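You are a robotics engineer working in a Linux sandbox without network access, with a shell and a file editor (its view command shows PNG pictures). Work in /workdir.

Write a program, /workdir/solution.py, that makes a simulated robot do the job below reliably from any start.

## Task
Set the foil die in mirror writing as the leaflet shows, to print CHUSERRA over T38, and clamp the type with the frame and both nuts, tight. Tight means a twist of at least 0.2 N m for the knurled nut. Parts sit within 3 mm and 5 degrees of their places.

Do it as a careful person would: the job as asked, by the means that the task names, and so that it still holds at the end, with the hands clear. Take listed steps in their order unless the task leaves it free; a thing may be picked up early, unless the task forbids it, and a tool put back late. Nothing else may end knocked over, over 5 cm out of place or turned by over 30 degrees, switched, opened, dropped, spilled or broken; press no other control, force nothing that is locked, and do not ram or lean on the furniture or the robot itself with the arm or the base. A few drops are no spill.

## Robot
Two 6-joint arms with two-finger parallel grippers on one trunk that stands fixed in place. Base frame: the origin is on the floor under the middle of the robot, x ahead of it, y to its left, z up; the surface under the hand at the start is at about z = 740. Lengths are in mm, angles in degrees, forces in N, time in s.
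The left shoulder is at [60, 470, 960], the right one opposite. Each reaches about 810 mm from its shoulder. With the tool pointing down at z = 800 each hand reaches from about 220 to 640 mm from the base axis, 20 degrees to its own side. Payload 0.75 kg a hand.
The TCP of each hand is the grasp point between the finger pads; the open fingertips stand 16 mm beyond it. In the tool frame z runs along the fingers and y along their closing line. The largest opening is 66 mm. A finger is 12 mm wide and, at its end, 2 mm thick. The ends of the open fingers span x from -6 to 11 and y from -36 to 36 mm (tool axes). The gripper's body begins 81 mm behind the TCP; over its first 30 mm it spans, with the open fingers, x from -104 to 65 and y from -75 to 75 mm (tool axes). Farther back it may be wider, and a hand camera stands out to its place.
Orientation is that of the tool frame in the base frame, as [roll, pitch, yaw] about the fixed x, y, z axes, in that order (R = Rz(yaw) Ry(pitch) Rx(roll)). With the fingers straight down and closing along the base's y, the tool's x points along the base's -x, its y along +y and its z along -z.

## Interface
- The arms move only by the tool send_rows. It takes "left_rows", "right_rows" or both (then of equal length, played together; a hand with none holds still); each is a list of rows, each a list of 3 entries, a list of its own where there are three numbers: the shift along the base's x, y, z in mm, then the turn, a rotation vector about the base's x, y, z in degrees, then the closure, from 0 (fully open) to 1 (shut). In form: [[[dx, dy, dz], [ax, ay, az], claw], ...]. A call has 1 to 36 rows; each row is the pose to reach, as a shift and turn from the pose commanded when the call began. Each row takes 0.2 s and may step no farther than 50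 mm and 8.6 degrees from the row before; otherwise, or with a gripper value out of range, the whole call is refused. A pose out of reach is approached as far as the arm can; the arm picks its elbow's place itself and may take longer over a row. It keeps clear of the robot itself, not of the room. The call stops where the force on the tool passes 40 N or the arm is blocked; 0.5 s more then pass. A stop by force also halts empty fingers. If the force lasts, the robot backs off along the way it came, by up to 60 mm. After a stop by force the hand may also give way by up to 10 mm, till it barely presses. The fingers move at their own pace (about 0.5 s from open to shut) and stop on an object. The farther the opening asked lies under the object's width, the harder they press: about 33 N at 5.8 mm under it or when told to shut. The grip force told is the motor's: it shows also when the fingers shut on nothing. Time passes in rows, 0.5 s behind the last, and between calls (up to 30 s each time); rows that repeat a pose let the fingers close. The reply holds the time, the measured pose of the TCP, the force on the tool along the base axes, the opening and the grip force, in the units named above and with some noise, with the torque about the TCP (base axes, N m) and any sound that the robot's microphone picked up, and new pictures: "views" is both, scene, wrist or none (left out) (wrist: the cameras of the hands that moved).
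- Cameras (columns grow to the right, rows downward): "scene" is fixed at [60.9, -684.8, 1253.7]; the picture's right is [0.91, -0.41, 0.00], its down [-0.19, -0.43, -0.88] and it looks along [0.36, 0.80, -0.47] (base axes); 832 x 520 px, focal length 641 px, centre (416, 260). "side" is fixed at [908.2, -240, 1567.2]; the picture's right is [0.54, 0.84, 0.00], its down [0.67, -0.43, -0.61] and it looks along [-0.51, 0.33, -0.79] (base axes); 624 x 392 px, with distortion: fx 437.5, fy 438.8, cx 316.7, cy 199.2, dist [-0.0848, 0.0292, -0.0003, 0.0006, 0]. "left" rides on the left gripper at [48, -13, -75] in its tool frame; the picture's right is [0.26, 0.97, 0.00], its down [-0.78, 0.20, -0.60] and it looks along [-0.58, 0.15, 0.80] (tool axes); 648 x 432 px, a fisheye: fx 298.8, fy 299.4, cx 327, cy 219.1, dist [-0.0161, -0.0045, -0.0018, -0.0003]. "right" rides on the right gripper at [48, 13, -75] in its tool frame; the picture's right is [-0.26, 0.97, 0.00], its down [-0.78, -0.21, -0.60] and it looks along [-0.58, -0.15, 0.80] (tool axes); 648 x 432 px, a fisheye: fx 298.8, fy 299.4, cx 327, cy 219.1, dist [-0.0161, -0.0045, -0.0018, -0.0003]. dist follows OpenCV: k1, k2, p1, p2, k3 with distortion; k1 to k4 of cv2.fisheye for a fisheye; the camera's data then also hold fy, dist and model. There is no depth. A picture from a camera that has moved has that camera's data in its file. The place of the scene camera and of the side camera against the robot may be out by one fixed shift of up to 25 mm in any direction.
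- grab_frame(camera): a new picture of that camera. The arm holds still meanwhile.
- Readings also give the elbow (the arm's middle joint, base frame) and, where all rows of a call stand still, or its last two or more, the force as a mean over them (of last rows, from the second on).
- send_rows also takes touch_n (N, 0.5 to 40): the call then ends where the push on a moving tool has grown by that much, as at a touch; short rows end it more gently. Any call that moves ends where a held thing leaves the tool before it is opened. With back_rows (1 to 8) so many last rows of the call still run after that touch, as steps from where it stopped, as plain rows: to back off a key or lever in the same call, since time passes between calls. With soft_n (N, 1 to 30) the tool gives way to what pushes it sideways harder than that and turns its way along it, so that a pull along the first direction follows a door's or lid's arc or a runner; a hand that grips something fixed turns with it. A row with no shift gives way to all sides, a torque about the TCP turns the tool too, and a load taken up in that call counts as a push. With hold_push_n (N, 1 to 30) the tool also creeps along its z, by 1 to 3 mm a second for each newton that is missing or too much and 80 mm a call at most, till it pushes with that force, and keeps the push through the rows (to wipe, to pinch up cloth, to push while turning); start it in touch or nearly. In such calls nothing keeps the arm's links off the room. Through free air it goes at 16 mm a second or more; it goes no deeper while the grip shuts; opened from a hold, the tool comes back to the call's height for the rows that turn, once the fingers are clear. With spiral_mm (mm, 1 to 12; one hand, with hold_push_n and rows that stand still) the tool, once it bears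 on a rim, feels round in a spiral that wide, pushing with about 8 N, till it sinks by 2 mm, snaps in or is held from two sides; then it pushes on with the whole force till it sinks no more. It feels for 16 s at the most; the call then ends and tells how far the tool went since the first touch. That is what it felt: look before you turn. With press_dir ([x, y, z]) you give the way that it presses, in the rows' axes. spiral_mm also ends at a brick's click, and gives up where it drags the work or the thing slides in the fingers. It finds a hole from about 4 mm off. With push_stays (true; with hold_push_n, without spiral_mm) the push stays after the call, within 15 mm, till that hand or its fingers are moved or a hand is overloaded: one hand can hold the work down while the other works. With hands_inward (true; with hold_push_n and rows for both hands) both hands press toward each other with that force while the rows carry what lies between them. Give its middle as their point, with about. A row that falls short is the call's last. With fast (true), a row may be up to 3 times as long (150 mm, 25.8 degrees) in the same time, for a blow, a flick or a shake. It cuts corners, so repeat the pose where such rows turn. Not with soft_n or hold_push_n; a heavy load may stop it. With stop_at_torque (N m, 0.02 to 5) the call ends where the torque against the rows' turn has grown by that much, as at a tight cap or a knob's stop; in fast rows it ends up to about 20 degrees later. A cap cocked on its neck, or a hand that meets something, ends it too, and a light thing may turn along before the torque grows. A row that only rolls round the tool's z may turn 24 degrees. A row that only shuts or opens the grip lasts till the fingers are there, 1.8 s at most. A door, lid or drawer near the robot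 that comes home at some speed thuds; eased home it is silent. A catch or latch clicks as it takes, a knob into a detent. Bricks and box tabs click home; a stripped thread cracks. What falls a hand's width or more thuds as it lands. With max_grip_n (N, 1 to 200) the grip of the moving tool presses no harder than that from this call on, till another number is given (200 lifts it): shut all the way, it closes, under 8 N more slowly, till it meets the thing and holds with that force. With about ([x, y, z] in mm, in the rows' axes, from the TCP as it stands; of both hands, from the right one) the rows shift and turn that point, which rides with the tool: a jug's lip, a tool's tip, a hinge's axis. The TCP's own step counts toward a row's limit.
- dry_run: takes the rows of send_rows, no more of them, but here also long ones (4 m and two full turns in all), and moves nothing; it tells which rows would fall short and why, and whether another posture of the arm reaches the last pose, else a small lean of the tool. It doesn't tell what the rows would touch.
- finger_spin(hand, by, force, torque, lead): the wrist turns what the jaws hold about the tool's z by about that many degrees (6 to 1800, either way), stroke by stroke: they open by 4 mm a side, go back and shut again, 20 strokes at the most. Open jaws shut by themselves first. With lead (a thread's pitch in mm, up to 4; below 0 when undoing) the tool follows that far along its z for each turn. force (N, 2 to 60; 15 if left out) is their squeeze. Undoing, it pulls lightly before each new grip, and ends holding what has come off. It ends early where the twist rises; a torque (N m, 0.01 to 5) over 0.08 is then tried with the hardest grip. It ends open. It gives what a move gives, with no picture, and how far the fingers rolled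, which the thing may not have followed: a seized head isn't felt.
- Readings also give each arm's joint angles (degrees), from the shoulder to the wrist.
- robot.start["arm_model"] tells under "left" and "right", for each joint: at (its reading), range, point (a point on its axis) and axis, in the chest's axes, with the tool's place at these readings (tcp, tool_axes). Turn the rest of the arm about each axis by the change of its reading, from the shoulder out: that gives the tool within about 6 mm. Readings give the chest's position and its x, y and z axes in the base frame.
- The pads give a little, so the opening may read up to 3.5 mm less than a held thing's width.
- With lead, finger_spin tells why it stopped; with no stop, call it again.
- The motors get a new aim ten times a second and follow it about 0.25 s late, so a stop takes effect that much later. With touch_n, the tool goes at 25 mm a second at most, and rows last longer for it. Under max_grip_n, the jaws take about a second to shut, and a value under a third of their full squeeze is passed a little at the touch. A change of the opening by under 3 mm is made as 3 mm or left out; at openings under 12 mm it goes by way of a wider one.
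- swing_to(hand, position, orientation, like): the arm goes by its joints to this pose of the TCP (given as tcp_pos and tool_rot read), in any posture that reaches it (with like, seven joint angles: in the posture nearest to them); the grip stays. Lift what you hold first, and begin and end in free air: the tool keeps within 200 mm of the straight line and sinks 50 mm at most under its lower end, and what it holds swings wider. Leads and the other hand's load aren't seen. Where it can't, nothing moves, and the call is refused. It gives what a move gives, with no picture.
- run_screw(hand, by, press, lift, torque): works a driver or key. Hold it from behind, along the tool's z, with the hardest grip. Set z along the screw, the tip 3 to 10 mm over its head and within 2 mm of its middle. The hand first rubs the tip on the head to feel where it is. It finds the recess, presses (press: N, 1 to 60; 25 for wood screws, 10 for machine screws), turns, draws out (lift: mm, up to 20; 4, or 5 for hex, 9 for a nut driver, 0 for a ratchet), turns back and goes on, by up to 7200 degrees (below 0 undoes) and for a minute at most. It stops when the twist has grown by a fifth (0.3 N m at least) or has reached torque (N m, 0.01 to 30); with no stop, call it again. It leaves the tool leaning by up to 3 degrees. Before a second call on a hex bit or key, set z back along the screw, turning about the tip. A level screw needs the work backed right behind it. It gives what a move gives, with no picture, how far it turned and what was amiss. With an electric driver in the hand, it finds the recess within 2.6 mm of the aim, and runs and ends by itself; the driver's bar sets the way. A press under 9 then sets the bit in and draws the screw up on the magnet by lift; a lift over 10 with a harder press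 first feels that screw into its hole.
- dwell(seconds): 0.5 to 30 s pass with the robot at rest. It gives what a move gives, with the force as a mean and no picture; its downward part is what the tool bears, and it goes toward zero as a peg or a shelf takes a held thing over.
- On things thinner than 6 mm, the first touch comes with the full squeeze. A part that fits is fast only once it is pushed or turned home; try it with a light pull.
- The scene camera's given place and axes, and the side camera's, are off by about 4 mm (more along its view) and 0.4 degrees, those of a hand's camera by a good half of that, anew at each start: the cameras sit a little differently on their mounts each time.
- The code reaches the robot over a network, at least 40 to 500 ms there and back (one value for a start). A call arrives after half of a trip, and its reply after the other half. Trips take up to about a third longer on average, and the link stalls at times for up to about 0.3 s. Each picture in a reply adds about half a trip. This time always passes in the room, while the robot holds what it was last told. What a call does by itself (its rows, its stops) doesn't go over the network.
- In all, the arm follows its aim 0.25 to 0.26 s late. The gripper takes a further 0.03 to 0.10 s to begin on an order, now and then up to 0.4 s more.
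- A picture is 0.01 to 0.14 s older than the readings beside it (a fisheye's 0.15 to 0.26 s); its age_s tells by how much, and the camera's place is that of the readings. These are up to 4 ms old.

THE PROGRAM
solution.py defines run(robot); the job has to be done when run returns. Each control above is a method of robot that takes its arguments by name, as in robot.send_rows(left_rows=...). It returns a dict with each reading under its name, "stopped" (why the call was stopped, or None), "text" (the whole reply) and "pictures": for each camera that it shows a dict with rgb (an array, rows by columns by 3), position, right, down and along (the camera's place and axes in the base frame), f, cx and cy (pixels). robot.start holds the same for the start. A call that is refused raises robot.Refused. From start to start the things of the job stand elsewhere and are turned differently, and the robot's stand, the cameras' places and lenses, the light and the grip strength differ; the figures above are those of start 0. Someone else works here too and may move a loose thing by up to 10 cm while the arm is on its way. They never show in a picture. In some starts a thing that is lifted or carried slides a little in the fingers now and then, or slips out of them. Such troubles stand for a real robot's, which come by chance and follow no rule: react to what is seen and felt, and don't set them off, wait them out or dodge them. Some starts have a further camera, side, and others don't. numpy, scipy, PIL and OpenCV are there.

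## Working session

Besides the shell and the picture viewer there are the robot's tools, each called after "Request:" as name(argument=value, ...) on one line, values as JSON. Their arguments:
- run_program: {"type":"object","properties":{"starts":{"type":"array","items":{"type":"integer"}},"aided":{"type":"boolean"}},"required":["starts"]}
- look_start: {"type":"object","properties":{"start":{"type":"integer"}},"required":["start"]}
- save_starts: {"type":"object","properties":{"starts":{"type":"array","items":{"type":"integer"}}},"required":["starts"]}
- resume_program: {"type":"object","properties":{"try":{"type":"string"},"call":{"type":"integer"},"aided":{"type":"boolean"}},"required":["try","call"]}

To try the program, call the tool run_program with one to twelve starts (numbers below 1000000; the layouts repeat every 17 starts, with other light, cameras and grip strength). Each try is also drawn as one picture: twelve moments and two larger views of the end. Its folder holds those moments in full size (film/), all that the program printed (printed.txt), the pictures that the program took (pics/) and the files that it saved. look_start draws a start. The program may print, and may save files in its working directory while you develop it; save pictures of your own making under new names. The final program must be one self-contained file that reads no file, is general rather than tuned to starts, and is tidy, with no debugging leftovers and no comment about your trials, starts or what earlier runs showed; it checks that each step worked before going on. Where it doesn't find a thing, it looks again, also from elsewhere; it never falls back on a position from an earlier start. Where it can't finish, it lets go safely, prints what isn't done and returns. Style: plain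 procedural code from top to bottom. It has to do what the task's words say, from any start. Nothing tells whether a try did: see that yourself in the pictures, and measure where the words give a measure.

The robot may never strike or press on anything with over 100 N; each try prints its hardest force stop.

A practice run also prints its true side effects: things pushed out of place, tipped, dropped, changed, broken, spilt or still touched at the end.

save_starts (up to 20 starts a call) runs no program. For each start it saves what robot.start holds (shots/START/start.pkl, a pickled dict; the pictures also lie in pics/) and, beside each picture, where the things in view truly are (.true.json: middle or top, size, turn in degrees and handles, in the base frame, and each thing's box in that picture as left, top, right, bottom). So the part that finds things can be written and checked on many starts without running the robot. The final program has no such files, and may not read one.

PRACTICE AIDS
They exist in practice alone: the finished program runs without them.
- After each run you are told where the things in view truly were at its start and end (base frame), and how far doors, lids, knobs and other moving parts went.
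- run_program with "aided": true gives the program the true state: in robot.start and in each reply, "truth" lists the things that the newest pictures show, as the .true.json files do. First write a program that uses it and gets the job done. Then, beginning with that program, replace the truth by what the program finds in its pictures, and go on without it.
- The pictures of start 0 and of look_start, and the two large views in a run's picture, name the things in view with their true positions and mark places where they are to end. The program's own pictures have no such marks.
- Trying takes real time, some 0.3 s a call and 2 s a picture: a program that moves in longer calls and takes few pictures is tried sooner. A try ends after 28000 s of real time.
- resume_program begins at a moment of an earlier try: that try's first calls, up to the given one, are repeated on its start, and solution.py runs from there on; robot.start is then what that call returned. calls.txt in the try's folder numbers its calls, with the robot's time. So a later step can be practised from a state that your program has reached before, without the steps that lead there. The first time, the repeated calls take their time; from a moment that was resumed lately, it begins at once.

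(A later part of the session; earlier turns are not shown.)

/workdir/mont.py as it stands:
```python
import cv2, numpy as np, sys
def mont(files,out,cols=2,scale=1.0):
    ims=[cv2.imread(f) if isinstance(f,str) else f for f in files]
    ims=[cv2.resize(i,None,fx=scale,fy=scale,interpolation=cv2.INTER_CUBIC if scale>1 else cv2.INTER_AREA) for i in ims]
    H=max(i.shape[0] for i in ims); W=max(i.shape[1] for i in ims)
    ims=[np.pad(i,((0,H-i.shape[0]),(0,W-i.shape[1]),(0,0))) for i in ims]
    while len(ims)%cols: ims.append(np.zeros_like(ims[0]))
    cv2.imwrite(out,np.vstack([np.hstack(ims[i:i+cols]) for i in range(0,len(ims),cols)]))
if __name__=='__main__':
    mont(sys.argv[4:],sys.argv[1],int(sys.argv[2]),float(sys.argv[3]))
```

View /workdir/v/a.png

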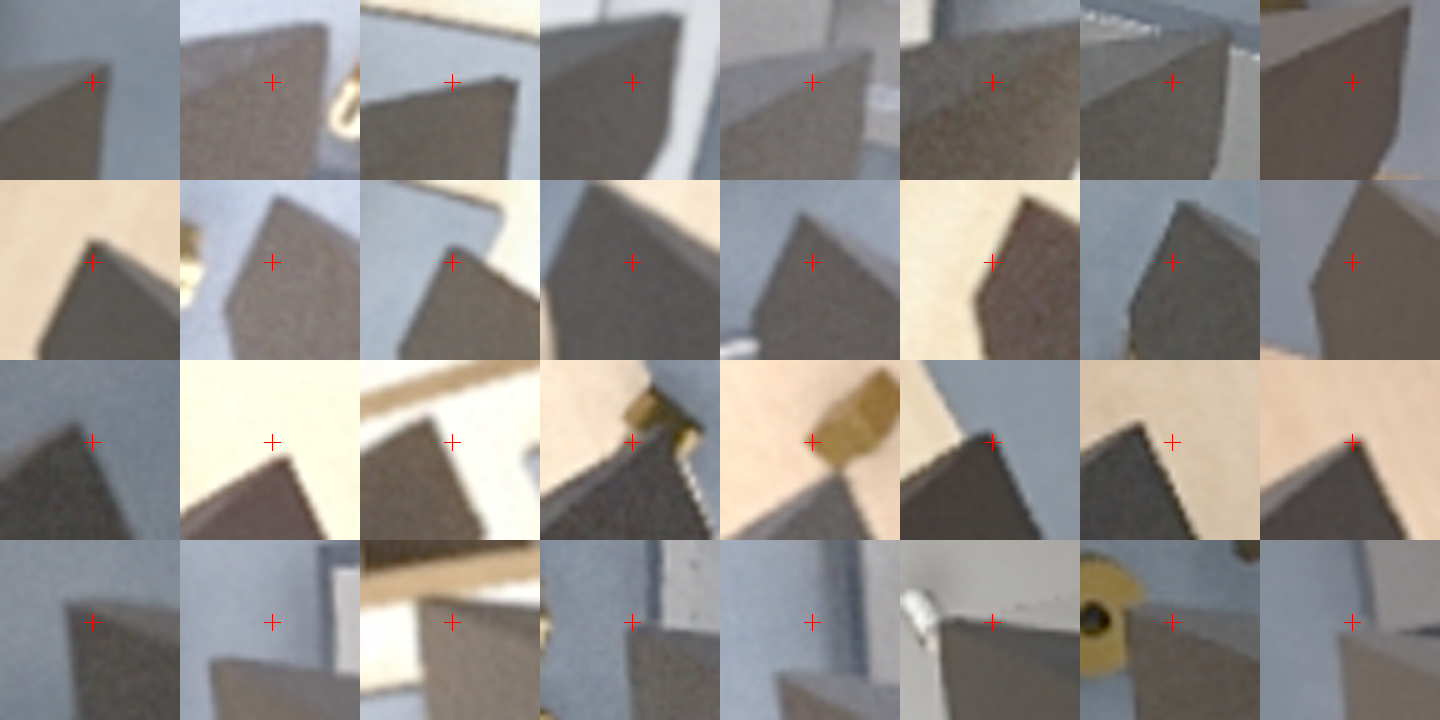

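```bash
cd /workdir; mkdir -p src exp; cat > src/base0.py <<'E'
import numpy as np, pickle, time, cv2
from scipy.spatial.transform import Rotation as Rot
np.set_printoptions(suppress=True,linewidth=200,precision=2)
SIDE={'left':1.0,'right':-1.0}
UP=np.hypot(300,60); BEND=np.degrees(np.arctan2(60,300)); FORE=300.0; HAND=199.8
def rot(axis,deg):
    return cv2.Rodrigues(np.radians(deg)*np.asarray(axis,float))[0]
def rvec(R): return np.degrees(cv2.Rodrigues(R)[0].ravel())
X,Y,Z=np.eye(3)
TOOL0=np.array([[0,0,1.],[0,1,0],[-1,0,0]])
def fk(h,q):
    s=SIDE[h]
    R=rot(Z,-s*q[0]); p=np.array([60,470*s,960.])
    R=R@rot(Y,q[1]); p=p+R@[60,0,300]
    R=R@rot(Y,q[2]-90); p=p+R@[FORE,0,0]
    R=R@rot(X,-s*q[3])@rot(Y,q[4])@rot(X,-s*q[5])
    return p+R@[HAND,0,0], R@TOOL0
def ik(h,p,R):
    s=SIDE[h]
    w=p-HAND*R[:,2]-[60,470*s,960.]
    az=np.degrees(np.arctan2(w[1],w[0])); r=np.hypot(w[0],w[1]); d=np.linalg.norm(w)
    if d>=UP+FORE: return None
    a=np.degrees(np.arccos((UP**2+d*d-FORE**2)/(2*UP*d))); b=np.degrees(np.arccos((UP**2+FORE**2-d*d)/(2*UP*FORE)))
    q1=90-np.degrees(np.arctan2(w[2],r))-a-BEND; q2=180-b+BEND
    M=(rot(Z,az)@rot(Y,q1+q2-90)).T@R@TOOL0.T
    q4=np.degrees(np.arccos(np.clip(M[0,0],-1,1)))
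    q3=np.degrees(np.arctan2(M[1,0],-M[2,0])); q5=np.degrees(np.arctan2(M[0,1],M[0,2]))
    return np.array([-s*az,q1,q2,-s*q3,q4,-s*q5])
def pose(r,h):
    return np.array(r[h+'_tcp_pos'],float), Rot.from_euler('xyz',r[h+'_tool_rot'],degrees=True).as_matrix()
def joints(r,h): return np.delete(np.array(r[h+'_joint angles'],float),2)
def down(yaw,tilt=0):
    return rot(Z,yaw)@np.diag([-1.,1,-1])@rot(Y,tilt)
E
cat > t.py <<'E'
exec(open('src/base0.py').read())
L=pickle.load(open('runs/003_start0/log.pkl','rb'))
for e in L:
    if e[0]=='go':
        h=e[1]; r=e[3]; p,R=pose(r,h); q=joints(r,h); p2,R2=fk(h,q)
        print(h,p2-p,rvec(R2@R.T),ik(h,p,R)-q)
E
python3 t.py
```

```text
right [ 0.07  0.42 -0.02] [-0.01 -0.05 -0.01] [-0.05 -0.05  0.09  0.04 -0.01 -0.07]
right [-0.17  0.67 -0.52] [0.01 0.05 0.06] [-0.05 -0.13  0.09 -0.05  0.01  0.03]
right [0.51 0.39 0.05] [ 0.09 -0.01 -0.04] [ 0.04 -0.05  0.1  -0.05  0.04  0.02]
right [-0.19  0.21 -0.6 ] [-0.05  0.05  0.03] [-0.03 -0.1   0.05 -0.01 -0.02 -0.  ]
right [-0.12  0.35 -0.26] [0.01 0.04 0.15] [-0.02 -0.07  0.06 -0.04 -0.01  0.14]
right [-0.1   0.29 -0.6 ] [-0.08  0.04  0.12] [-0.04 -0.13  0.12  0.02 -0.06  0.06]
right [ 0.15  0.51 -0.12] [ 0.   -0.01  0.14] [-0.03 -0.09  0.13  0.01 -0.04  0.1 ]
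right [ 0.1  -0.16 -0.71] [-0.06  0.04  0.01] [ 0.01 -0.11  0.09  0.01 -0.05  0.02]
right [-0.18 -0.13 -0.84] [-0.07  0.08  0.11] [-0.   -0.08  0.   -0.01 -0.02  0.1 ]
right [-0.12  0.24 -0.23] [-0.    0.01  0.01] [-0.02 -0.06  0.07  0.   -0.02 -0.02]
right [-0.3   0.3  -0.35] [-0.1  -0.01  0.08] [-0.06 -0.09  0.15  0.11 -0.12 -0.05]
left [ 0.49 -0.4   0.34] [-0.06 -0.09 -0.  ] [-0.01 -0.02  0.11 -0.03  0.02  0.  ]
left [ 0.11 -0.03 -0.26] [-0.06  0.    0.01] [ 0.02 -0.03  0.01 -0.06  0.04  0.04]
```

```bash
cd /workdir; sed -i 's/UP=np.hypot(300,60); BEND=np.degrees(np.arctan2(60,300))/UP=np.hypot(300,59.55); BEND=np.degrees(np.arctan2(59.55,300))/; s/R@\[60,0,300\]/R@[59.55,0,300]/; s/HAND=199.8/HAND=199.75/' src/base0.py; python3 t.py | head -4
cat > exp/e1.py <<'E'
LOG=[]
class S: cmd={}; c={'left':0,'right':0}
def send(robot,h,poses,**kw):
    p0,R0=S.cmd[h]
    rows=[[list(p-p0),list(rvec(R@R0.T)),S.c[h]] for p,R in poses]
    S.r=robot.send_rows(**{h+'_rows':rows},**kw)
    S.cmd[h]=poses[-1]
    LOG.append(('go',h,poses,S.r))
    if S.r['stopped']: print('STOP',S.r['stopped'])
def line(h,p,R,step=25):
    p0,R0=S.cmd[h]; d=p-p0; a=rvec(R@R0.T)
    n=int(max(1,np.ceil(np.linalg.norm(d)/step),np.ceil(np.linalg.norm(a)/8)))
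    return [(p0+d*(i+1)/n,rot(a,(i+1)/n)@R0) for i in range(n)]
def go(robot,h,p,R,**kw):
    p=np.array(p,float)
    q0=ik(h,*S.cmd[h]); q1=ik(h,p,R)
    if q1 is None or q1[1]>68 or abs(q1[5])>172: print('skip',h,p); return False
    n=int(np.ceil(max(np.abs(q1-q0).max()/5,1)))
    P=[fk(h,q0+(q1-q0)*(i+1)/n) for i in range(n)]
    for i in range(0,n,33): send(robot,h,P[i:i+33]+[P[i:i+33][-1]]*2,**kw)
    return True
def pic(robot,cam):
    r=robot.grab_frame(camera=cam)
    LOG.append(('pic',cam,S.r,r))
def run(robot):
    S.r=robot.start; T=robot.start['truth']; t0=time.time()
    LOG.append(('start',None,None,S.r))
    for h in SIDE:
        p,R=pose(S.r,h)
        p=np.array([330,SIDE[h]*250,960.])
        S.r=robot.swing_to(hand=h,position=list(p),orientation=[180,0,180]); S.cmd[h]=(p,down(0))
        LOG.append(('go',h,[S.cmd[h]],S.r))
        print(h,'swing',pose(S.r,h)[0]-p,joints(S.r,h)-ik(h,p,down(0)))
    print(robot.dry_run(right_rows=[[[0,0,0],[0,0,0],0],[[400,300,0],[0,0,0],0]])['text'])
    hold=[t for t in T if t['name']=='type holder'][0]
    rng=np.random.default_rng(1)
    for h in SIDE:
        s=SIDE[h]
        for p in ([330,s*200,880],[450,s*80,880]):
            go(robot,h,p,down(0)); q0=ik(h,*S.cmd[h]); 
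            amp=np.array([2,2,1.5,3,2,3])*[1,-1,1,1,1,1]
            for u in list(np.arange(1,9)/8)+list(np.arange(7,-9,-1)/8)+list(np.arange(-7,1)/8):
                send(robot,h,[fk(h,q0+amp*u)])
        print('tri',time.time()-t0)
        # fingers
        go(robot,h,[330,s*200,860],down(0))
        for c in (0.3,0.6,0.75,1.0,0):
            S.c[h]=c; send(robot,h,[S.cmd[h]]*3); pic(robot,h); print(c,S.r[h+'_grip_width'])
        things=[t for t in T if t['centre'][1]*s>-20 and ('letter' in t['name'] or 'figure' in t['name'] or 'nut' in t['name'])]
        for t in things:
            c=np.array(t['centre']); az=np.degrees(np.arctan2(c[1]-470*s,c[0]-60))
            for k in range(2):
                yaw=az+rng.uniform(-150,150); R=down(yaw,rng.uniform(-15,15))
                p=np.array([c[0],c[1],0])+[0,0,[825,870][k]]-R[:,0]*[15,0][k]
                if go(robot,h,p,R): pic(robot,h)
        for t in T:
            if t['name']=='type holder' or (t['name']=='clamp frame' and h=='left'):
                c=np.array(t['centre']); az=np.degrees(np.arctan2(c[1]-470*s,c[0]-60)); u=np.array([np.cos(np.radians(az)),np.sin(np.radians(az)),0])
                for yaw,back,tilt,z in ((0,60,-15,850),(0,10,-25,845),(90,60,0,850),(-90,60,0,850),(160,70,10,850),(45,50,-15,840),(-45,50,-15,840)):
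                    p=c*[1,1,0]-u*back+[0,0,z]
                    if go(robot,h,p,down(az+yaw,tilt)): pic(robot,h)
        go(robot,h,[300,s*300,950],down(0))
        print('pics',time.time()-t0)
    pickle.dump(LOG,open('log.pkl','wb'))
E
cat src/base0.py exp/e1.py > solution.py
```

```text
right [-0.19  0.1   0.21] [-0.01 -0.05 -0.01] [-0.05  0.04 -0.01  0.04 -0.   -0.07]
right [-0.42  0.34 -0.3 ] [0.01 0.05 0.06] [-0.05 -0.04 -0.   -0.05  0.02  0.03]
right [0.25 0.05 0.27] [ 0.09 -0.01 -0.04] [ 0.04  0.03  0.   -0.05  0.05  0.02]
right [-0.45 -0.08 -0.32] [-0.05  0.05  0.03] [-0.03 -0.01 -0.05 -0.01 -0.01 -0.  ]
```

Request:
run_program(starts=[0,8,13], aided=true)

```text
start 0: the program crashed; ended at 88 s after 85 calls; force stops 0; side effects: none; picture: runs/004_start0/film.png
truly, at the start (base frame, mm): type holder middle [499.0, 26.0, 768.0], turned 73.0 degrees; letter c type middle [402.0, -249.0, 762.0], turned 116.0 degrees; letter h type middle [331.0, 78.0, 762.0], turned -13.0 degrees; letter u type middle [441.0, 178.0, 762.0], turned -141.0 degrees; letter s type middle [329.0, 163.0, 762.0], turned -17.0 degrees; letter e type middle [367.0, 143.0, 762.0], turned 6.0 degrees; letter r type middle [334.0, 36.0, 762.0], turned 66.0 degrees; letter r type middle [360.0, 322.0, 762.0], turned 28.0 degrees; letter a type middle [495.0, -284.0, 762.0], turned 114.0 degrees; letter t type middle [359.0, -199.0, 762.0], turned 12.0 degrees; figure three type middle [364.0, 95.0, 762.0], turned -19.0 degrees; figure eight type middle [375.0, -118.0, 762.0], turned 135.0 degrees; clamp frame middle [555.0, 270.0, 752.0], turned -177.0 degrees; knurled nut middle [356.0, -53.0, 753.0], turned 12.0 degrees; knurled nut middle [332.0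, -286.0, 753.0], turned 110.0 degrees; figure six type middle [422.0, -115.0, 762.0], turned -90.0 degrees
truly, at the end (base frame, mm): type holder middle [499.0, 26.0, 768.0], turned 73.0 degrees; letter c type middle [402.0, -249.0, 762.0], turned 116.0 degrees; letter h type middle [331.0, 78.0, 762.0], turned -13.0 degrees; letter u type middle [441.0, 178.0, 762.0], turned -141.0 degrees; letter s type middle [329.0, 163.0, 762.0], turned -17.0 degrees; letter e type middle [367.0, 143.0, 762.0], turned 6.0 degrees; letter r type middle [334.0, 36.0, 762.0], turned 66.0 degrees; letter r type middle [360.0, 322.0, 762.0], turned 28.0 degrees; letter a type middle [495.0, -284.0, 762.0], turned 114.0 degrees; letter t type middle [359.0, -199.0, 762.0], turned 12.0 degrees; figure three type middle [364.0, 95.0, 762.0], turned -19.0 degrees; figure eight type middle [375.0, -118.0, 762.0], turned 135.0 degrees; clamp frame middle [555.0, 270.0, 752.0], turned -177.0 degrees; knurled nut middle [356.0, -53.0, 753.0], turned 12.0 degrees; knurled nut middle [332.0, -286.0, 753.0], turned 110.0 degrees; type board middle [442.0, 30.0, 744.0], turned -90.0 degrees
left swing [ 1.   0.6 -9.9] [-0.07  1.83 -0.22 -0.2   0.19 -0.07]
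right swing [ -1.    1.1 -11.1] [ 0.23  1.93 -0.12  0.    0.29  0.43]
right hand would fall short: row 2 (row 2: the arm is stretched; short by 276.0 mm and 0.0 degrees; no clear posture reaches the last pose from here)
tri 45.96232628822327
0.3 46.1
0.6 25.9
0.75 16.9
1.0 0.0
0 65.9
Traceback (most recent call last):
  File "solution.py", line 88, in run
    if go(robot,h,p,R): pic(robot,h)
       ~~^^^^^^^^^^^^^
  File "solution.py", line 53, in go
    for i in range(0,n,33): send(robot,h,P[i:i+33]+[P[i:i+33][-1]]*2,**kw)
                            ~~~~^^^^^^^^^^^^^^^^^^^^^^^^^^^^^^^^^^^^^^^^^^
  File "solution.py", line 39, in send
    S.r=robot.send_rows(**{h+'_rows':rows},**kw)
        ~~~~~~~~~~~~~~~^^^^^^^^^^^^^^^^^^^^^^^^^
Refused: row 2 steps farther than a row can; nothing moved

start 8: the program crashed; ended at 162 s after 116 calls; force stops 0; side effects: none; picture: runs/004_start8/film.png
truly, at the start (base frame, mm): type holder middle [433.0, 77.0, 768.0], turned -90.0 degrees; letter c type middle [521.0, 123.0, 762.0], turned 43.0 degrees; letter h type middle [340.0, 415.0, 748.0], turned -78.0 degrees; letter u type middle [467.0, -43.0, 762.0], turned 152.0 degrees; letter s type middle [325.0, 158.0, 762.0], turned 23.0 degrees; letter e type middle [333.0, 202.0, 762.0], turned 16.0 degrees; letter r type middle [334.0, -224.0, 762.0], turned -70.0 degrees; letter r type middle [584.0, 356.0, 747.0], turned 31.0 degrees; letter a type middle [531.0, -229.0, 762.0], turned -77.0 degrees; letter t type middle [351.0, 103.0, 762.0], turned 113.0 degrees; figure three type middle [577.0, 166.0, 746.0], turned 37.0 degrees; figure eight type middle [470.0, -132.0, 762.0], turned -23.0 degrees; clamp frame middle [507.0, 292.0, 752.0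], turned -90.0 degrees; knurled nut middle [440.0, 218.0, 753.0], turned -173.0 degrees; knurled nut middle [539.0, -147.0, 753.0], turned -132.0 degrees; letter b type middle [352.0, 269.0, 762.0], turned -90.0 degrees
truly, at the end (base frame, mm): type holder middle [433.0, 77.0, 768.0], turned -90.0 degrees; letter c type middle [521.0, 123.0, 762.0], turned 43.0 degrees; letter h type middle [340.0, 415.0, 748.0], turned -78.0 degrees; letter u type middle [467.0, -43.0, 762.0], turned 152.0 degrees; letter s type middle [325.0, 158.0, 762.0], turned 23.0 degrees; letter e type middle [333.0, 202.0, 762.0], turned 16.0 degrees; letter r type middle [334.0, -224.0, 762.0], turned -70.0 degrees; letter r type middle [584.0, 356.0, 747.0], turned 31.0 degrees; letter a type middle [531.0, -229.0, 762.0], turned -77.0 degrees; letter t type middle [351.0, 103.0, 762.0], turned 113.0 degrees; figure three type middle [577.0, 166.0, 746.0], turned 37.0 degrees; figure eight type middle [470.0, -132.0, 762.0], turned -23.0 degrees; clamp frame middle [507.0, 292.0, 752.0], turned -90.0 degrees; knurled nut middle [440.0, 218.0, 753.0], turned -173.0 degrees; knurled nut middle [539.0, -147.0, 753.0], turned -132.0 degrees; letter b type middle [352.0, 269.0, 762.0], turned -90.0 degrees
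left swing [  0.1  -0.7 -10. ] [ 0.03  1.83 -0.32  0.    0.29  0.03]
right swing [-1.2  0.7 -9.8] [ 0.23  1.73 -0.22  0.    0.39  0.13]
right hand would fall short: row 2 (row 2: the arm is stretched; short by 277.0 mm and 0.0 degrees; no clear posture reaches the last pose from here)
tri 46.17748975753784
0.3 45.9
0.6 25.9
0.75 17.0
1.0 0.0
0 65.9
skip left [533.17 114.97 821.49]
Traceback (most recent call last):
  File "solution.py", line 94, in run
    if go(robot,h,p,down(az+yaw,tilt)): pic(robot,h)
       ~~^^^^^^^^^^^^^^^^^^^^^^^^^^^^^
  File "solution.py", line 53, in go
    for i in range(0,n,33): send(robot,h,P[i:i+33]+[P[i:i+33][-1]]*2,**kw)
                            ~~~~^^^^^^^^^^^^^^^^^^^^^^^^^^^^^^^^^^^^^^^^^^
  File "solution.py", line 39, in send
    S.r=robot.send_rows(**{h+'_rows':rows},**kw)
        ~~~~~~~~~~~~~~~^^^^^^^^^^^^^^^^^^^^^^^^^
Refused: row 1 steps farther than a row can; nothing moved

start 13: the program ran to its end; ended at 489 s after 257 calls; force stops 0; side effects: none; picture: runs/004_start13/film.png
truly, at the start (base frame, mm): type holder middle [388.0, 21.0, 768.0], turned -90.0 degrees; letter c type middle [318.0, -50.0, 762.0], turned -73.0 degrees; letter h type middle [505.0, 35.0, 762.0], turned 100.0 degrees; letter u type middle [259.0, 29.0, 747.0], turned -178.0 degrees; letter s type middle [269.0, 195.0, 754.0], turned 4.0 degrees; letter e type middle [444.0, 214.0, 762.0], turned 135.0 degrees; letter r type middle [496.0, 115.0, 762.0], turned 91.0 degrees; letter r type middle [312.0, -98.0, 762.0], turned 97.0 degrees; letter a type middle [455.0, -224.0, 762.0], turned 35.0 degrees; letter t type middle [333.0, -151.0, 762.0], turned -146.0 degrees; figure three type middle [496.0, 78.0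, 762.0], turned -9.0 degrees; figure eight type middle [468.0, -298.0, 762.0], turned -70.0 degrees; clamp frame middle [452.0, 337.0, 752.0], turned 93.0 degrees; knurled nut middle [491.0, -40.0, 753.0], turned -136.0 degrees; knurled nut middle [315.0, -196.0, 753.0], turned -35.0 degrees; letter o type middle [374.0, 260.0, 762.0], turned -90.0 degrees
truly, at the end (base frame, mm): type holder middle [388.0, 21.0, 768.0], turned -90.0 degrees; letter c type middle [318.0, -50.0, 762.0], turned -73.0 degrees; letter h type middle [505.0, 35.0, 762.0], turned 100.0 degrees; letter u type middle [259.0, 29.0, 747.0], turned -178.0 degrees; letter s type middle [269.0, 195.0, 754.0], turned 4.0 degrees; letter e type middle [444.0, 214.0, 762.0], turned 135.0 degrees; letter r type middle [440.0, 182.0, 762.0], turned 68.0 degrees; letter r type middle [312.0, -98.0, 762.0], turned 97.0 degrees; letter a type middle [455.0, -224.0, 762.0], turned 35.0 degrees; letter t type middle [333.0, -151.0, 762.0], turned -146.0 degrees; figure three type middle [496.0, 78.0, 762.0], turned -9.0 degrees; figure eight type middle [468.0, -298.0, 762.0], turned -70.0 degrees; clamp frame middle [452.0, 337.0, 752.0], turned 93.0 degrees; knurled nut middle [491.0, -40.0, 753.0], turned -136.0 degrees; knurled nut middle [315.0, -196.0, 753.0], turned -35.0 degrees; letter b type middle [309.0, 213.0, 762.0], turned -90.0 degrees
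left swing [  0.9   1.4 -10.7] [-0.27  1.93 -0.22 -0.1   0.29 -0.27]
right swing [ -1.    0.5 -10.8] [ 0.23  2.03 -0.32  0.    0.49  0.13]
right hand would fall short: row 2 (row 2: the arm is stretched; short by 277.0 mm and 0.0 degrees; no clear posture reaches the last pose from here)
tri 58.35241627693176
0.3 45.9
0.6 25.9
0.75 17.0
1.0 0.0
0 65.9
skip left [516.04  25.47 821.49]
skip left [505.  35. 870.]
skip left [496.  78. 870.]
pics 193.1939013004303
tri 242.14014220237732
0.3 45.9
0.6 25.9
0.75 17.0
1.0 0.0
0 65.9
skip right [491. -40. 870.]
pics 338.9515759944916
```

```bash
cd /workdir; ls runs
```

```text
002_start2
003_start0
004_start0
004_start13
004_start8
```

```bash
cd /workdir
cat > t.py <<'E'
exec(open('src/base0.py').read())
L=pickle.load(open('runs/004_start13/log.pkl','rb'))
def jac(h,q):
    p,R=fk(h,q); J=np.zeros((6,6))
    for i in range(6):
        d=np.zeros(6); d[i]=1e-3; p2,R2=fk(h,q+d)
        J[:3,i]=(p2-p)/1000/np.radians(1e-3); J[3:,i]=rvec(R2@R.T)/1e-3
    return J
G=[e for e in L if e[0]=='go' and e[1]=='left']
for e in G[1:35]:
    h=e[1]; r=e[3]; qc=ik(h,*e[2][-1]); q=ik(h,*pose(r,h))
    tau=jac(h,q).T@np.r_[r[h+'_force'],r[h+'_wrist_torque']]
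    if e is G[1]: q0=qc
    print(qc-q0,q-q0,tau)
E
python3 t.py
```

```text
[0. 0. 0. 0. 0. 0.] [ 0.17 -0.01  0.27 -0.17  0.03  0.26] [-0.57 -1.46 -0.58 -0.34  0.52 -0.05]
[ 0.25 -0.25  0.19  0.38  0.25  0.37] [ 0.37 -0.08  0.5   0.01  0.    0.77] [-0.22 -1.45 -2.12 -0.2  -0.53 -0.06]
[ 0.5  -0.5   0.37  0.75  0.5   0.75] [ 0.55 -0.02  0.53  0.59 -0.02  0.73] [-0.2  -1.3  -1.98 -0.2  -0.9  -0.09]
[ 0.75 -0.75  0.56  1.13  0.75  1.12] [ 0.73 -0.03  0.58  0.87  0.85  1.27] [-0.23 -0.29  0.08 -0.23 -0.07 -0.05]
[ 1.   -1.    0.75  1.5   1.    1.5 ] [0.96 0.01 0.79 1.4  0.86 1.62] [-0.25 -0.8  -3.06 -0.17 -1.65 -0.02]
[ 1.25 -1.25  0.94  1.88  1.25  1.88] [ 1.21 -0.06  1.11  1.94  1.01  1.88] [-0.3  -0.53 -2.6  -0.15 -1.71 -0.04]
[ 1.5  -1.5   1.12  2.25  1.5   2.25] [ 1.38 -0.06  1.27  1.95  0.98  2.04] [-0.02 -0.28 -3.32 -0.08 -2.28 -0.08]
[ 1.75 -1.75  1.31  2.63  1.75  2.62] [ 1.65 -0.11  1.4   2.45  1.78  2.63] [-0.48  1.07 -0.46 -0.32 -1.06 -0.03]
[ 2.  -2.   1.5  3.   2.   3. ] [ 1.84 -0.03  1.58  2.91  1.85  2.68] [-0.11  0.07 -3.7  -0.08 -2.51 -0.06]
[ 1.75 -1.75  1.31  2.63  1.75  2.62] [ 1.88 -0.14  1.66  2.5   1.82  2.93] [-0.27  0.48 -2.61 -0.04 -1.69  0.01]
[ 1.5  -1.5   1.12  2.25  1.5   2.25] [ 1.87 -0.15  1.64  2.21  1.81  2.57] [0.37 1.83 2.12 0.24 0.78 0.05]
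[ 1.25 -1.25  0.94  1.88  1.25  1.88] [ 1.43 -0.14  1.57  2.16  1.31  2.16] [0.35 1.01 0.4  0.22 0.08 0.03]
[ 1.   -1.    0.75  1.5   1.    1.5 ] [ 1.06 -0.19  1.6   1.77  0.94  1.5 ] [0.06 0.59 0.86 0.18 0.54 0.08]
[ 0.75 -0.75  0.56  1.13  0.75  1.12] [ 0.93 -0.15  1.24  1.07  1.01  1.25] [0.17 1.12 3.38 0.18 1.8  0.07]
[ 0.5  -0.5   0.37  0.75  0.5   0.75] [ 0.68 -0.14  0.97  0.88  0.84  1.01] [0.16 0.16 2.81 0.19 2.02 0.06]
[ 0.25 -0.25  0.19  0.38  0.25  0.37] [ 0.35 -0.16  0.9   0.68  0.52  0.28] [0.58 0.42 3.23 0.36 2.22 0.07]
[ 0.  0. -0.  0.  0.  0.] [0.2  0.2  0.66 0.17 0.27 0.01] [0.52 0.25 2.95 0.36 2.09 0.06]
[-0.25  0.25 -0.19 -0.37 -0.25 -0.37] [ 0.05  0.24  0.5  -0.42  0.04  0.07] [0.15 0.87 4.15 0.2  2.5  0.05]
[-0.5   0.5  -0.38 -0.75 -0.5  -0.75] [-0.17  0.52  0.28 -0.93 -0.18 -0.37] [0.49 0.04 2.91 0.28 2.14 0.01]
[-0.75  0.75 -0.56 -1.13 -0.75 -1.13] [-0.63  0.83  0.21 -1.19 -0.63 -0.99] [ 0.37  0.55  3.29  0.12  2.16 -0.02]
[-1.    1.   -0.75 -1.5  -1.   -1.5 ] [-0.7   1.1  -0.06 -1.53 -0.65 -1.17] [0.3  1.05 4.42 0.28 2.72 0.04]
[-1.25  1.25 -0.94 -1.88 -1.25 -1.88] [-1.18  1.31 -0.49 -1.6  -0.67 -1.71] [0.26 0.62 4.09 0.27 2.38 0.05]
[-1.5   1.5  -1.12 -2.25 -1.5  -2.25] [-1.36  1.74 -0.68 -2.03 -0.86 -2.14] [0.35 0.76 4.42 0.3  2.87 0.03]
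[-1.75  1.75 -1.31 -2.62 -1.75 -2.62] [-1.68  1.86 -0.85 -2.43 -1.35 -2.83] [0.16 0.46 3.14 0.21 2.11 0.05]
[-2.   2.  -1.5 -3.  -2.  -3. ] [-1.73  2.12 -1.01 -3.1  -1.48 -2.6 ] [ 0.26  0.64  3.92  0.27  2.56 -0.01]
[-1.75  1.75 -1.31 -2.62 -1.75 -2.62] [-1.83  2.28 -1.21 -2.92 -1.58 -2.9 ] [-0.13 -0.06  0.98 -0.16  0.93 -0.06]
[-1.5   1.5  -1.12 -2.25 -1.5  -2.25] [-1.74  2.25 -1.08 -2.26 -1.64 -2.69] [-0.21 -1.29 -2.89 -0.29 -1.26 -0.08]
[-1.25  1.25 -0.94 -1.88 -1.25 -1.88] [-1.37  2.22 -0.99 -2.02 -1.31 -2.05] [-0.41 -0.54 -1.67 -0.36 -1.08 -0.07]
[-1.    1.   -0.75 -1.5  -1.   -1.5 ] [-1.22  2.23 -0.62 -1.45 -1.3  -1.61] [ 0.03 -0.93 -3.29 -0.16 -1.86 -0.09]
[-0.75  0.75 -0.56 -1.13 -0.75 -1.13] [-0.96  2.19 -0.43 -1.21 -1.23 -1.49] [-0.55 -0.   -2.79 -0.45 -2.06 -0.09]
[-0.5   0.5  -0.38 -0.75 -0.5  -0.75] [-0.6   2.17 -0.35 -1.04 -0.85 -0.74] [-0.32 -0.31 -3.44 -0.28 -2.4  -0.06]
[-0.25  0.25 -0.19 -0.37 -0.25 -0.37] [-0.44  2.16  0.14 -0.44 -0.68 -0.51] [-0.31  0.94 -2.36 -0.21 -2.19  0.  ]
[ 0.  0. -0.  0.  0.  0.] [-0.22  2.11  0.18 -0.26 -0.38  0.01] [-0.25  0.46 -3.11 -0.21 -2.47 -0.07]
[  0.    32.09 -54.69   0.    22.59   0.  ] [  0.05  32.44 -53.93  -0.21  22.41   0.29] [-0.17  2.12  5.81 -0.13  4.31 -0.03]
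```

```bash
cd /workdir; cat > plot.py <<'E'
import cv2, numpy as np
COL=[(200,0,0),(0,0,220),(0,150,0),(200,0,200),(0,150,200),(150,150,0),(0,0,0),(120,120,120)]
def plot(series,title='',W=520,H=330,line=True):
    im=np.full((H,W,3),255,np.uint8)
    xs=np.concatenate([np.asarray(s[0],float) for s in series]); ys=np.concatenate([np.asarray(s[1],float) for s in series])
    x0,x1,y0,y1=np.nanmin(xs),np.nanmax(xs),np.nanmin(ys),np.nanmax(ys)
    dx=(x1-x0) or 1; dy=(y1-y0) or 1
    f=lambda x,y:(int(50+(x-x0)/dx*(W-60)),int(H-25-(y-y0)/dy*(H-50)))
    def ticks(a,b):
        st=10**np.floor(np.log10((b-a or 1)/3)); st*=[k for k in (1,2,5,10) if (b-a)/(st*k)<8][0]
        return np.arange(np.ceil(a/st),np.floor(b/st)+1)*st
    for t in ticks(x0,x1): cv2.line(im,f(t,y0),f(t,y1),(225,)*3); cv2.putText(im,'%g'%round(t,6),(f(t,y0)[0]-10,H-8),0,0.4,(0,0,0))
    for t in ticks(y0,y1): cv2.line(im,f(x0,t),f(x1,t),(225,)*3); cv2.putText(im,'%g'%round(t,6),(3,f(x0,t)[1]+4),0,0.4,(0,0,0))
    for k,s in enumerate(series):
        P=[f(x,y) for x,y in zip(s[0],s[1]) if np.isfinite(y)]
        for i,p in enumerate(P):
            cv2.circle(im,p,2,COL[k%8],-1)
            if i and line: cv2.line(im,P[i-1],p,COL[k%8],1,cv2.LINE_AA)
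    cv2.putText(im,title,(55,16),0,0.5,(0,0,0))
    return im
E
cat > t.py <<'E'
exec(open('src/base0.py').read())
import plot,mont
L=pickle.load(open('runs/004_start13/log.pkl','rb'))
S=[[] for i in range(6)]; S2=[[] for i in range(6)]
for h in SIDE:
    G=[e for e in L if e[0]=='go' and e[1]==h]
    for a in (1,34):
        QC=np.array([ik(h,*e[2][-1]) for e in G[a:a+33]]); Q=np.array([ik(h,*pose(e[3],h)) for e in G[a:a+33]])
        for i in range(6): S[i].append((QC[:,i]-QC[0,i],Q[:,i]-QC[0,i]))
        print(h,QC[0])
mont.mont([plot.plot(S[i],f'joint {i}') for i in range(6)],'v/a.png',3)
E
python3 t.py
```

```text
left [ 45.    13.33 108.56  -0.    58.12  45.  ]
left [45.   45.42 53.87  0.   80.71 45.  ]
right [ 45.    13.33 108.56  -0.    58.12  45.  ]
right [45.   45.42 53.87  0.   80.71 45.  ]
```

View /workdir/v/a.png

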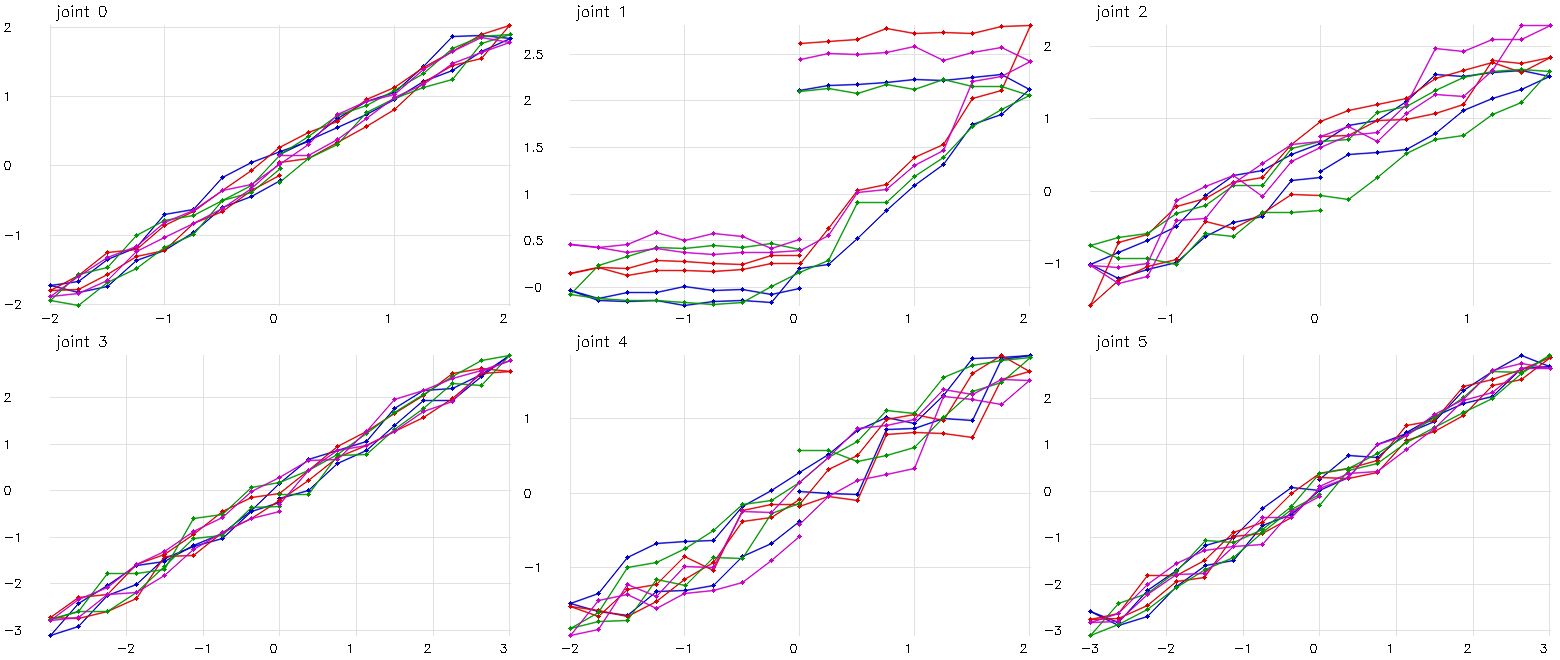

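```bash
cd /workdir; cat > t.py <<'E'
exec(open('src/base0.py').read())
import mont
L=pickle.load(open('runs/004_start13/log.pkl','rb'))
P=[e for e in L if e[0]=='pic']
print(len(P),[i for i,e in enumerate(P) if e[1]=='right'][0])
im=lambda i:P[i][3]['pictures'][P[i][1]]['rgb'][...,::-1]
mont.mont([im(i) for i in (1,2,3,7,9,16,18,19,21,24,25,27)],'v/a.png',3,0.87)
E
python3 t.py
```

```text
55 30
```

View /workdir/v/a.png

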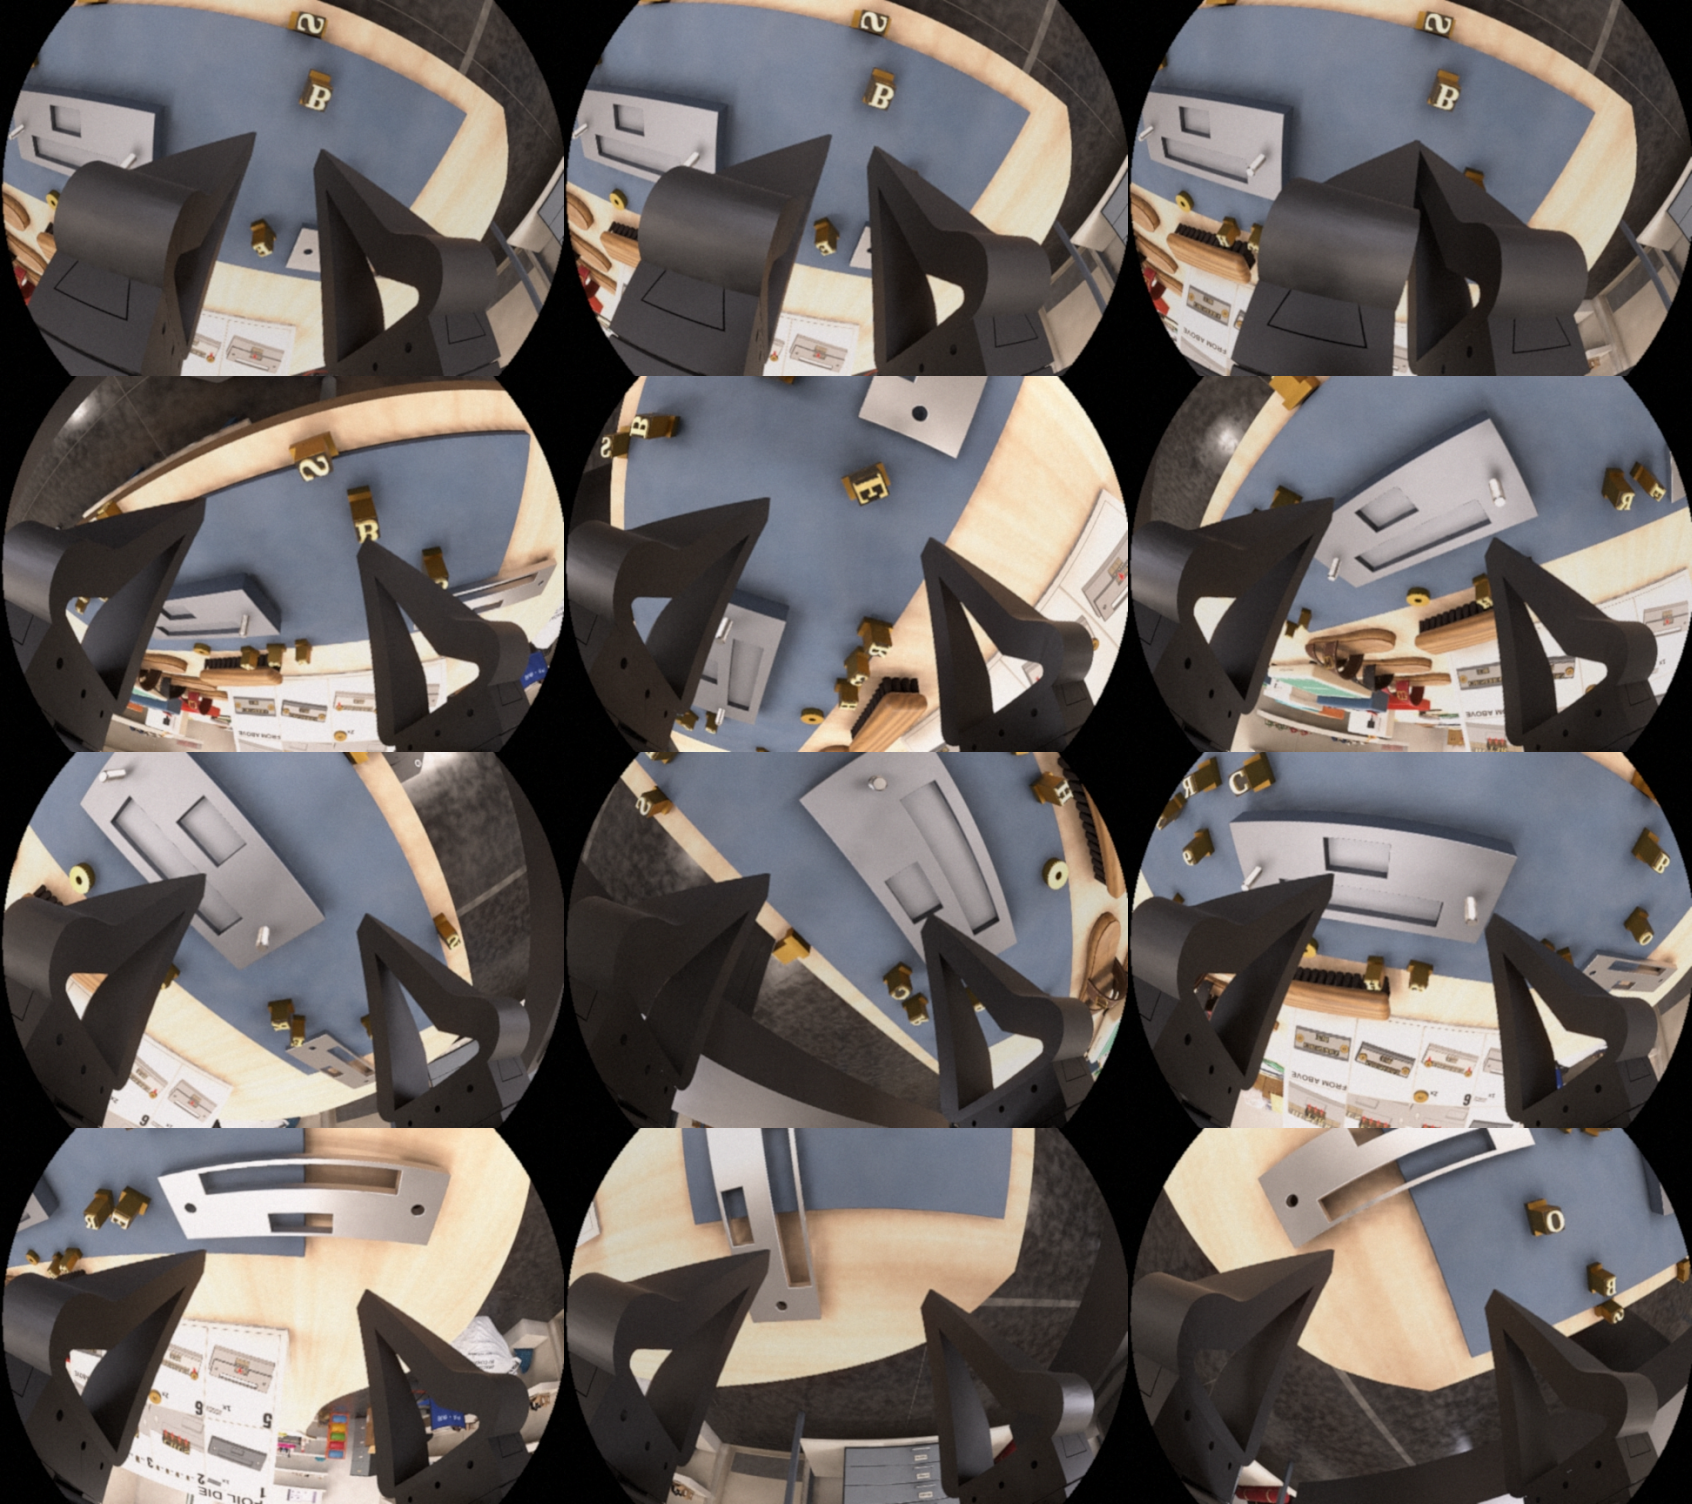

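```bash
cd /workdir; grep -l "type board" shots/*/pics/*.true.json | head -3; cat >> src/base0.py <<'E'
class Cam:
    def __init__(s,p):
        s.R=np.array([p['right'],p['down'],p['along']],float).T
        u,_,v=np.linalg.svd(s.R); s.R=u@v
        s.t=np.array(p['position'],float); s.f=np.array([p['f'],p.get('fy',p['f'])]); s.c=np.array([p['cx'],p['cy']]); s.k=p.get('dist'); s.model=p.get('model'); s.rgb=p['rgb']
    def pix(s,P):
        if s.model=='fisheye':
            r=np.hypot(P[...,0],P[...,1])+1e-9; t=np.arctan2(r,P[...,2]); t2=t*t; k=s.k
            return P[...,:2]*(t*(1+t2*(k[0]+t2*(k[1]+t2*(k[2]+t2*k[3]))))/r)[...,None]*s.f+s.c
        xy=P[...,:2]/np.maximum(P[...,2:],1e-3)
        if s.model=='radial':
            r2=(xy**2).sum(-1,keepdims=True); xy=xy*(1+r2*(s.k[0]+r2*s.k[1]))
        return xy*s.f+s.c
    def proj(s,P): return s.pix((np.asarray(P,float)-s.t)@s.R)
    def ray(s,uv):
        xy=(np.asarray(uv,float)-s.c)/s.f
        if s.model=='fisheye':
            d=np.linalg.norm(xy,axis=-1,keepdims=True)+1e-9; t=d.copy(); k=s.k
            for _ in range(6): t2=t*t; t=d/(1+t2*(k[0]+t2*(k[1]+t2*(k[2]+t2*k[3]))))
            return np.concatenate([xy/d*np.sin(t),np.cos(t)],-1)
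        v=np.concatenate([xy,np.ones_like(xy[...,:1])],-1); return v/np.linalg.norm(v,axis=-1,keepdims=True)
    def onplane(s,uv,z):
        d=s.ray(uv)@s.R.T
        return s.t+d*((z-s.t[2])/d[...,2])[...,None]
def boxedges(c,size,yaw):
    R=rot(Z,yaw); E=[]
    V=np.array([[i,j,k] for i in(-1,1) for j in(-1,1) for k in(-1,1)])
    for a in range(8):
        for b in range(a):
            if np.abs(V[a]-V[b]).sum()==2: E.append([c+R@(V[a]*size/2),c+R@(V[b]*size/2)])
    return np.array(E)
def draw(im,cam,E,col=(0,255,0),sc=1):
    for a,b in E:
        P=a+np.linspace(0,1,max(2,int(np.linalg.norm(b-a)/5)))[:,None]*(b-a)
        if ((P-cam.t)@cam.R[:,2]).min()<5: P=P[(P-cam.t)@cam.R[:,2]>5]
        if len(P)>1: cv2.polylines(im,[np.round(((cam.proj(P)+.5)*sc-.5)*16).astype(np.int32)],False,col,1,cv2.LINE_AA,4)
E
cat > t.py <<'E'
exec(open('src/base0.py').read())
import mont
L=pickle.load(open('runs/004_start13/log.pkl','rb'))
T={}
for e in L:
    for t in e[3].get('truth',[]): T.setdefault(t['name'],t)
print(T.get('type board'), list(T))
P=[e for e in L if e[0]=='pic']
ims=[]
for i in (5,9,16,21,31,48):
    e=P[i]; cam=Cam(e[3]['pictures'][e[1]]); im=cam.rgb[...,::-1].copy()
    for t in e[3]['truth']:
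        draw(im,cam,boxedges(np.array(t['centre']),np.array(t['size']),t['yaw']))
    ims.append(im)
mont.mont(ims,'v/a.png',3,0.85)
E
python3 t.py
```

```text
{'name': 'type board', 'centre': [393.0, 21.0, 744.0], 'size': [640.0, 236.0, 8.0], 'yaw': -90.0, 'tilt': 0, 'foot_top_z': [740.0, 748.0]} ['type holder', 'letter c type', 'letter h type', 'letter u type', 'letter s type', 'letter e type', 'letter r type', 'letter a type', 'letter t type', 'figure three type', 'figure eight type', 'clamp frame', 'knurled nut', 'letter o type', 'letter b type', 'type board', 'shoe brush', 'figure six type', 'sample sandal']
```

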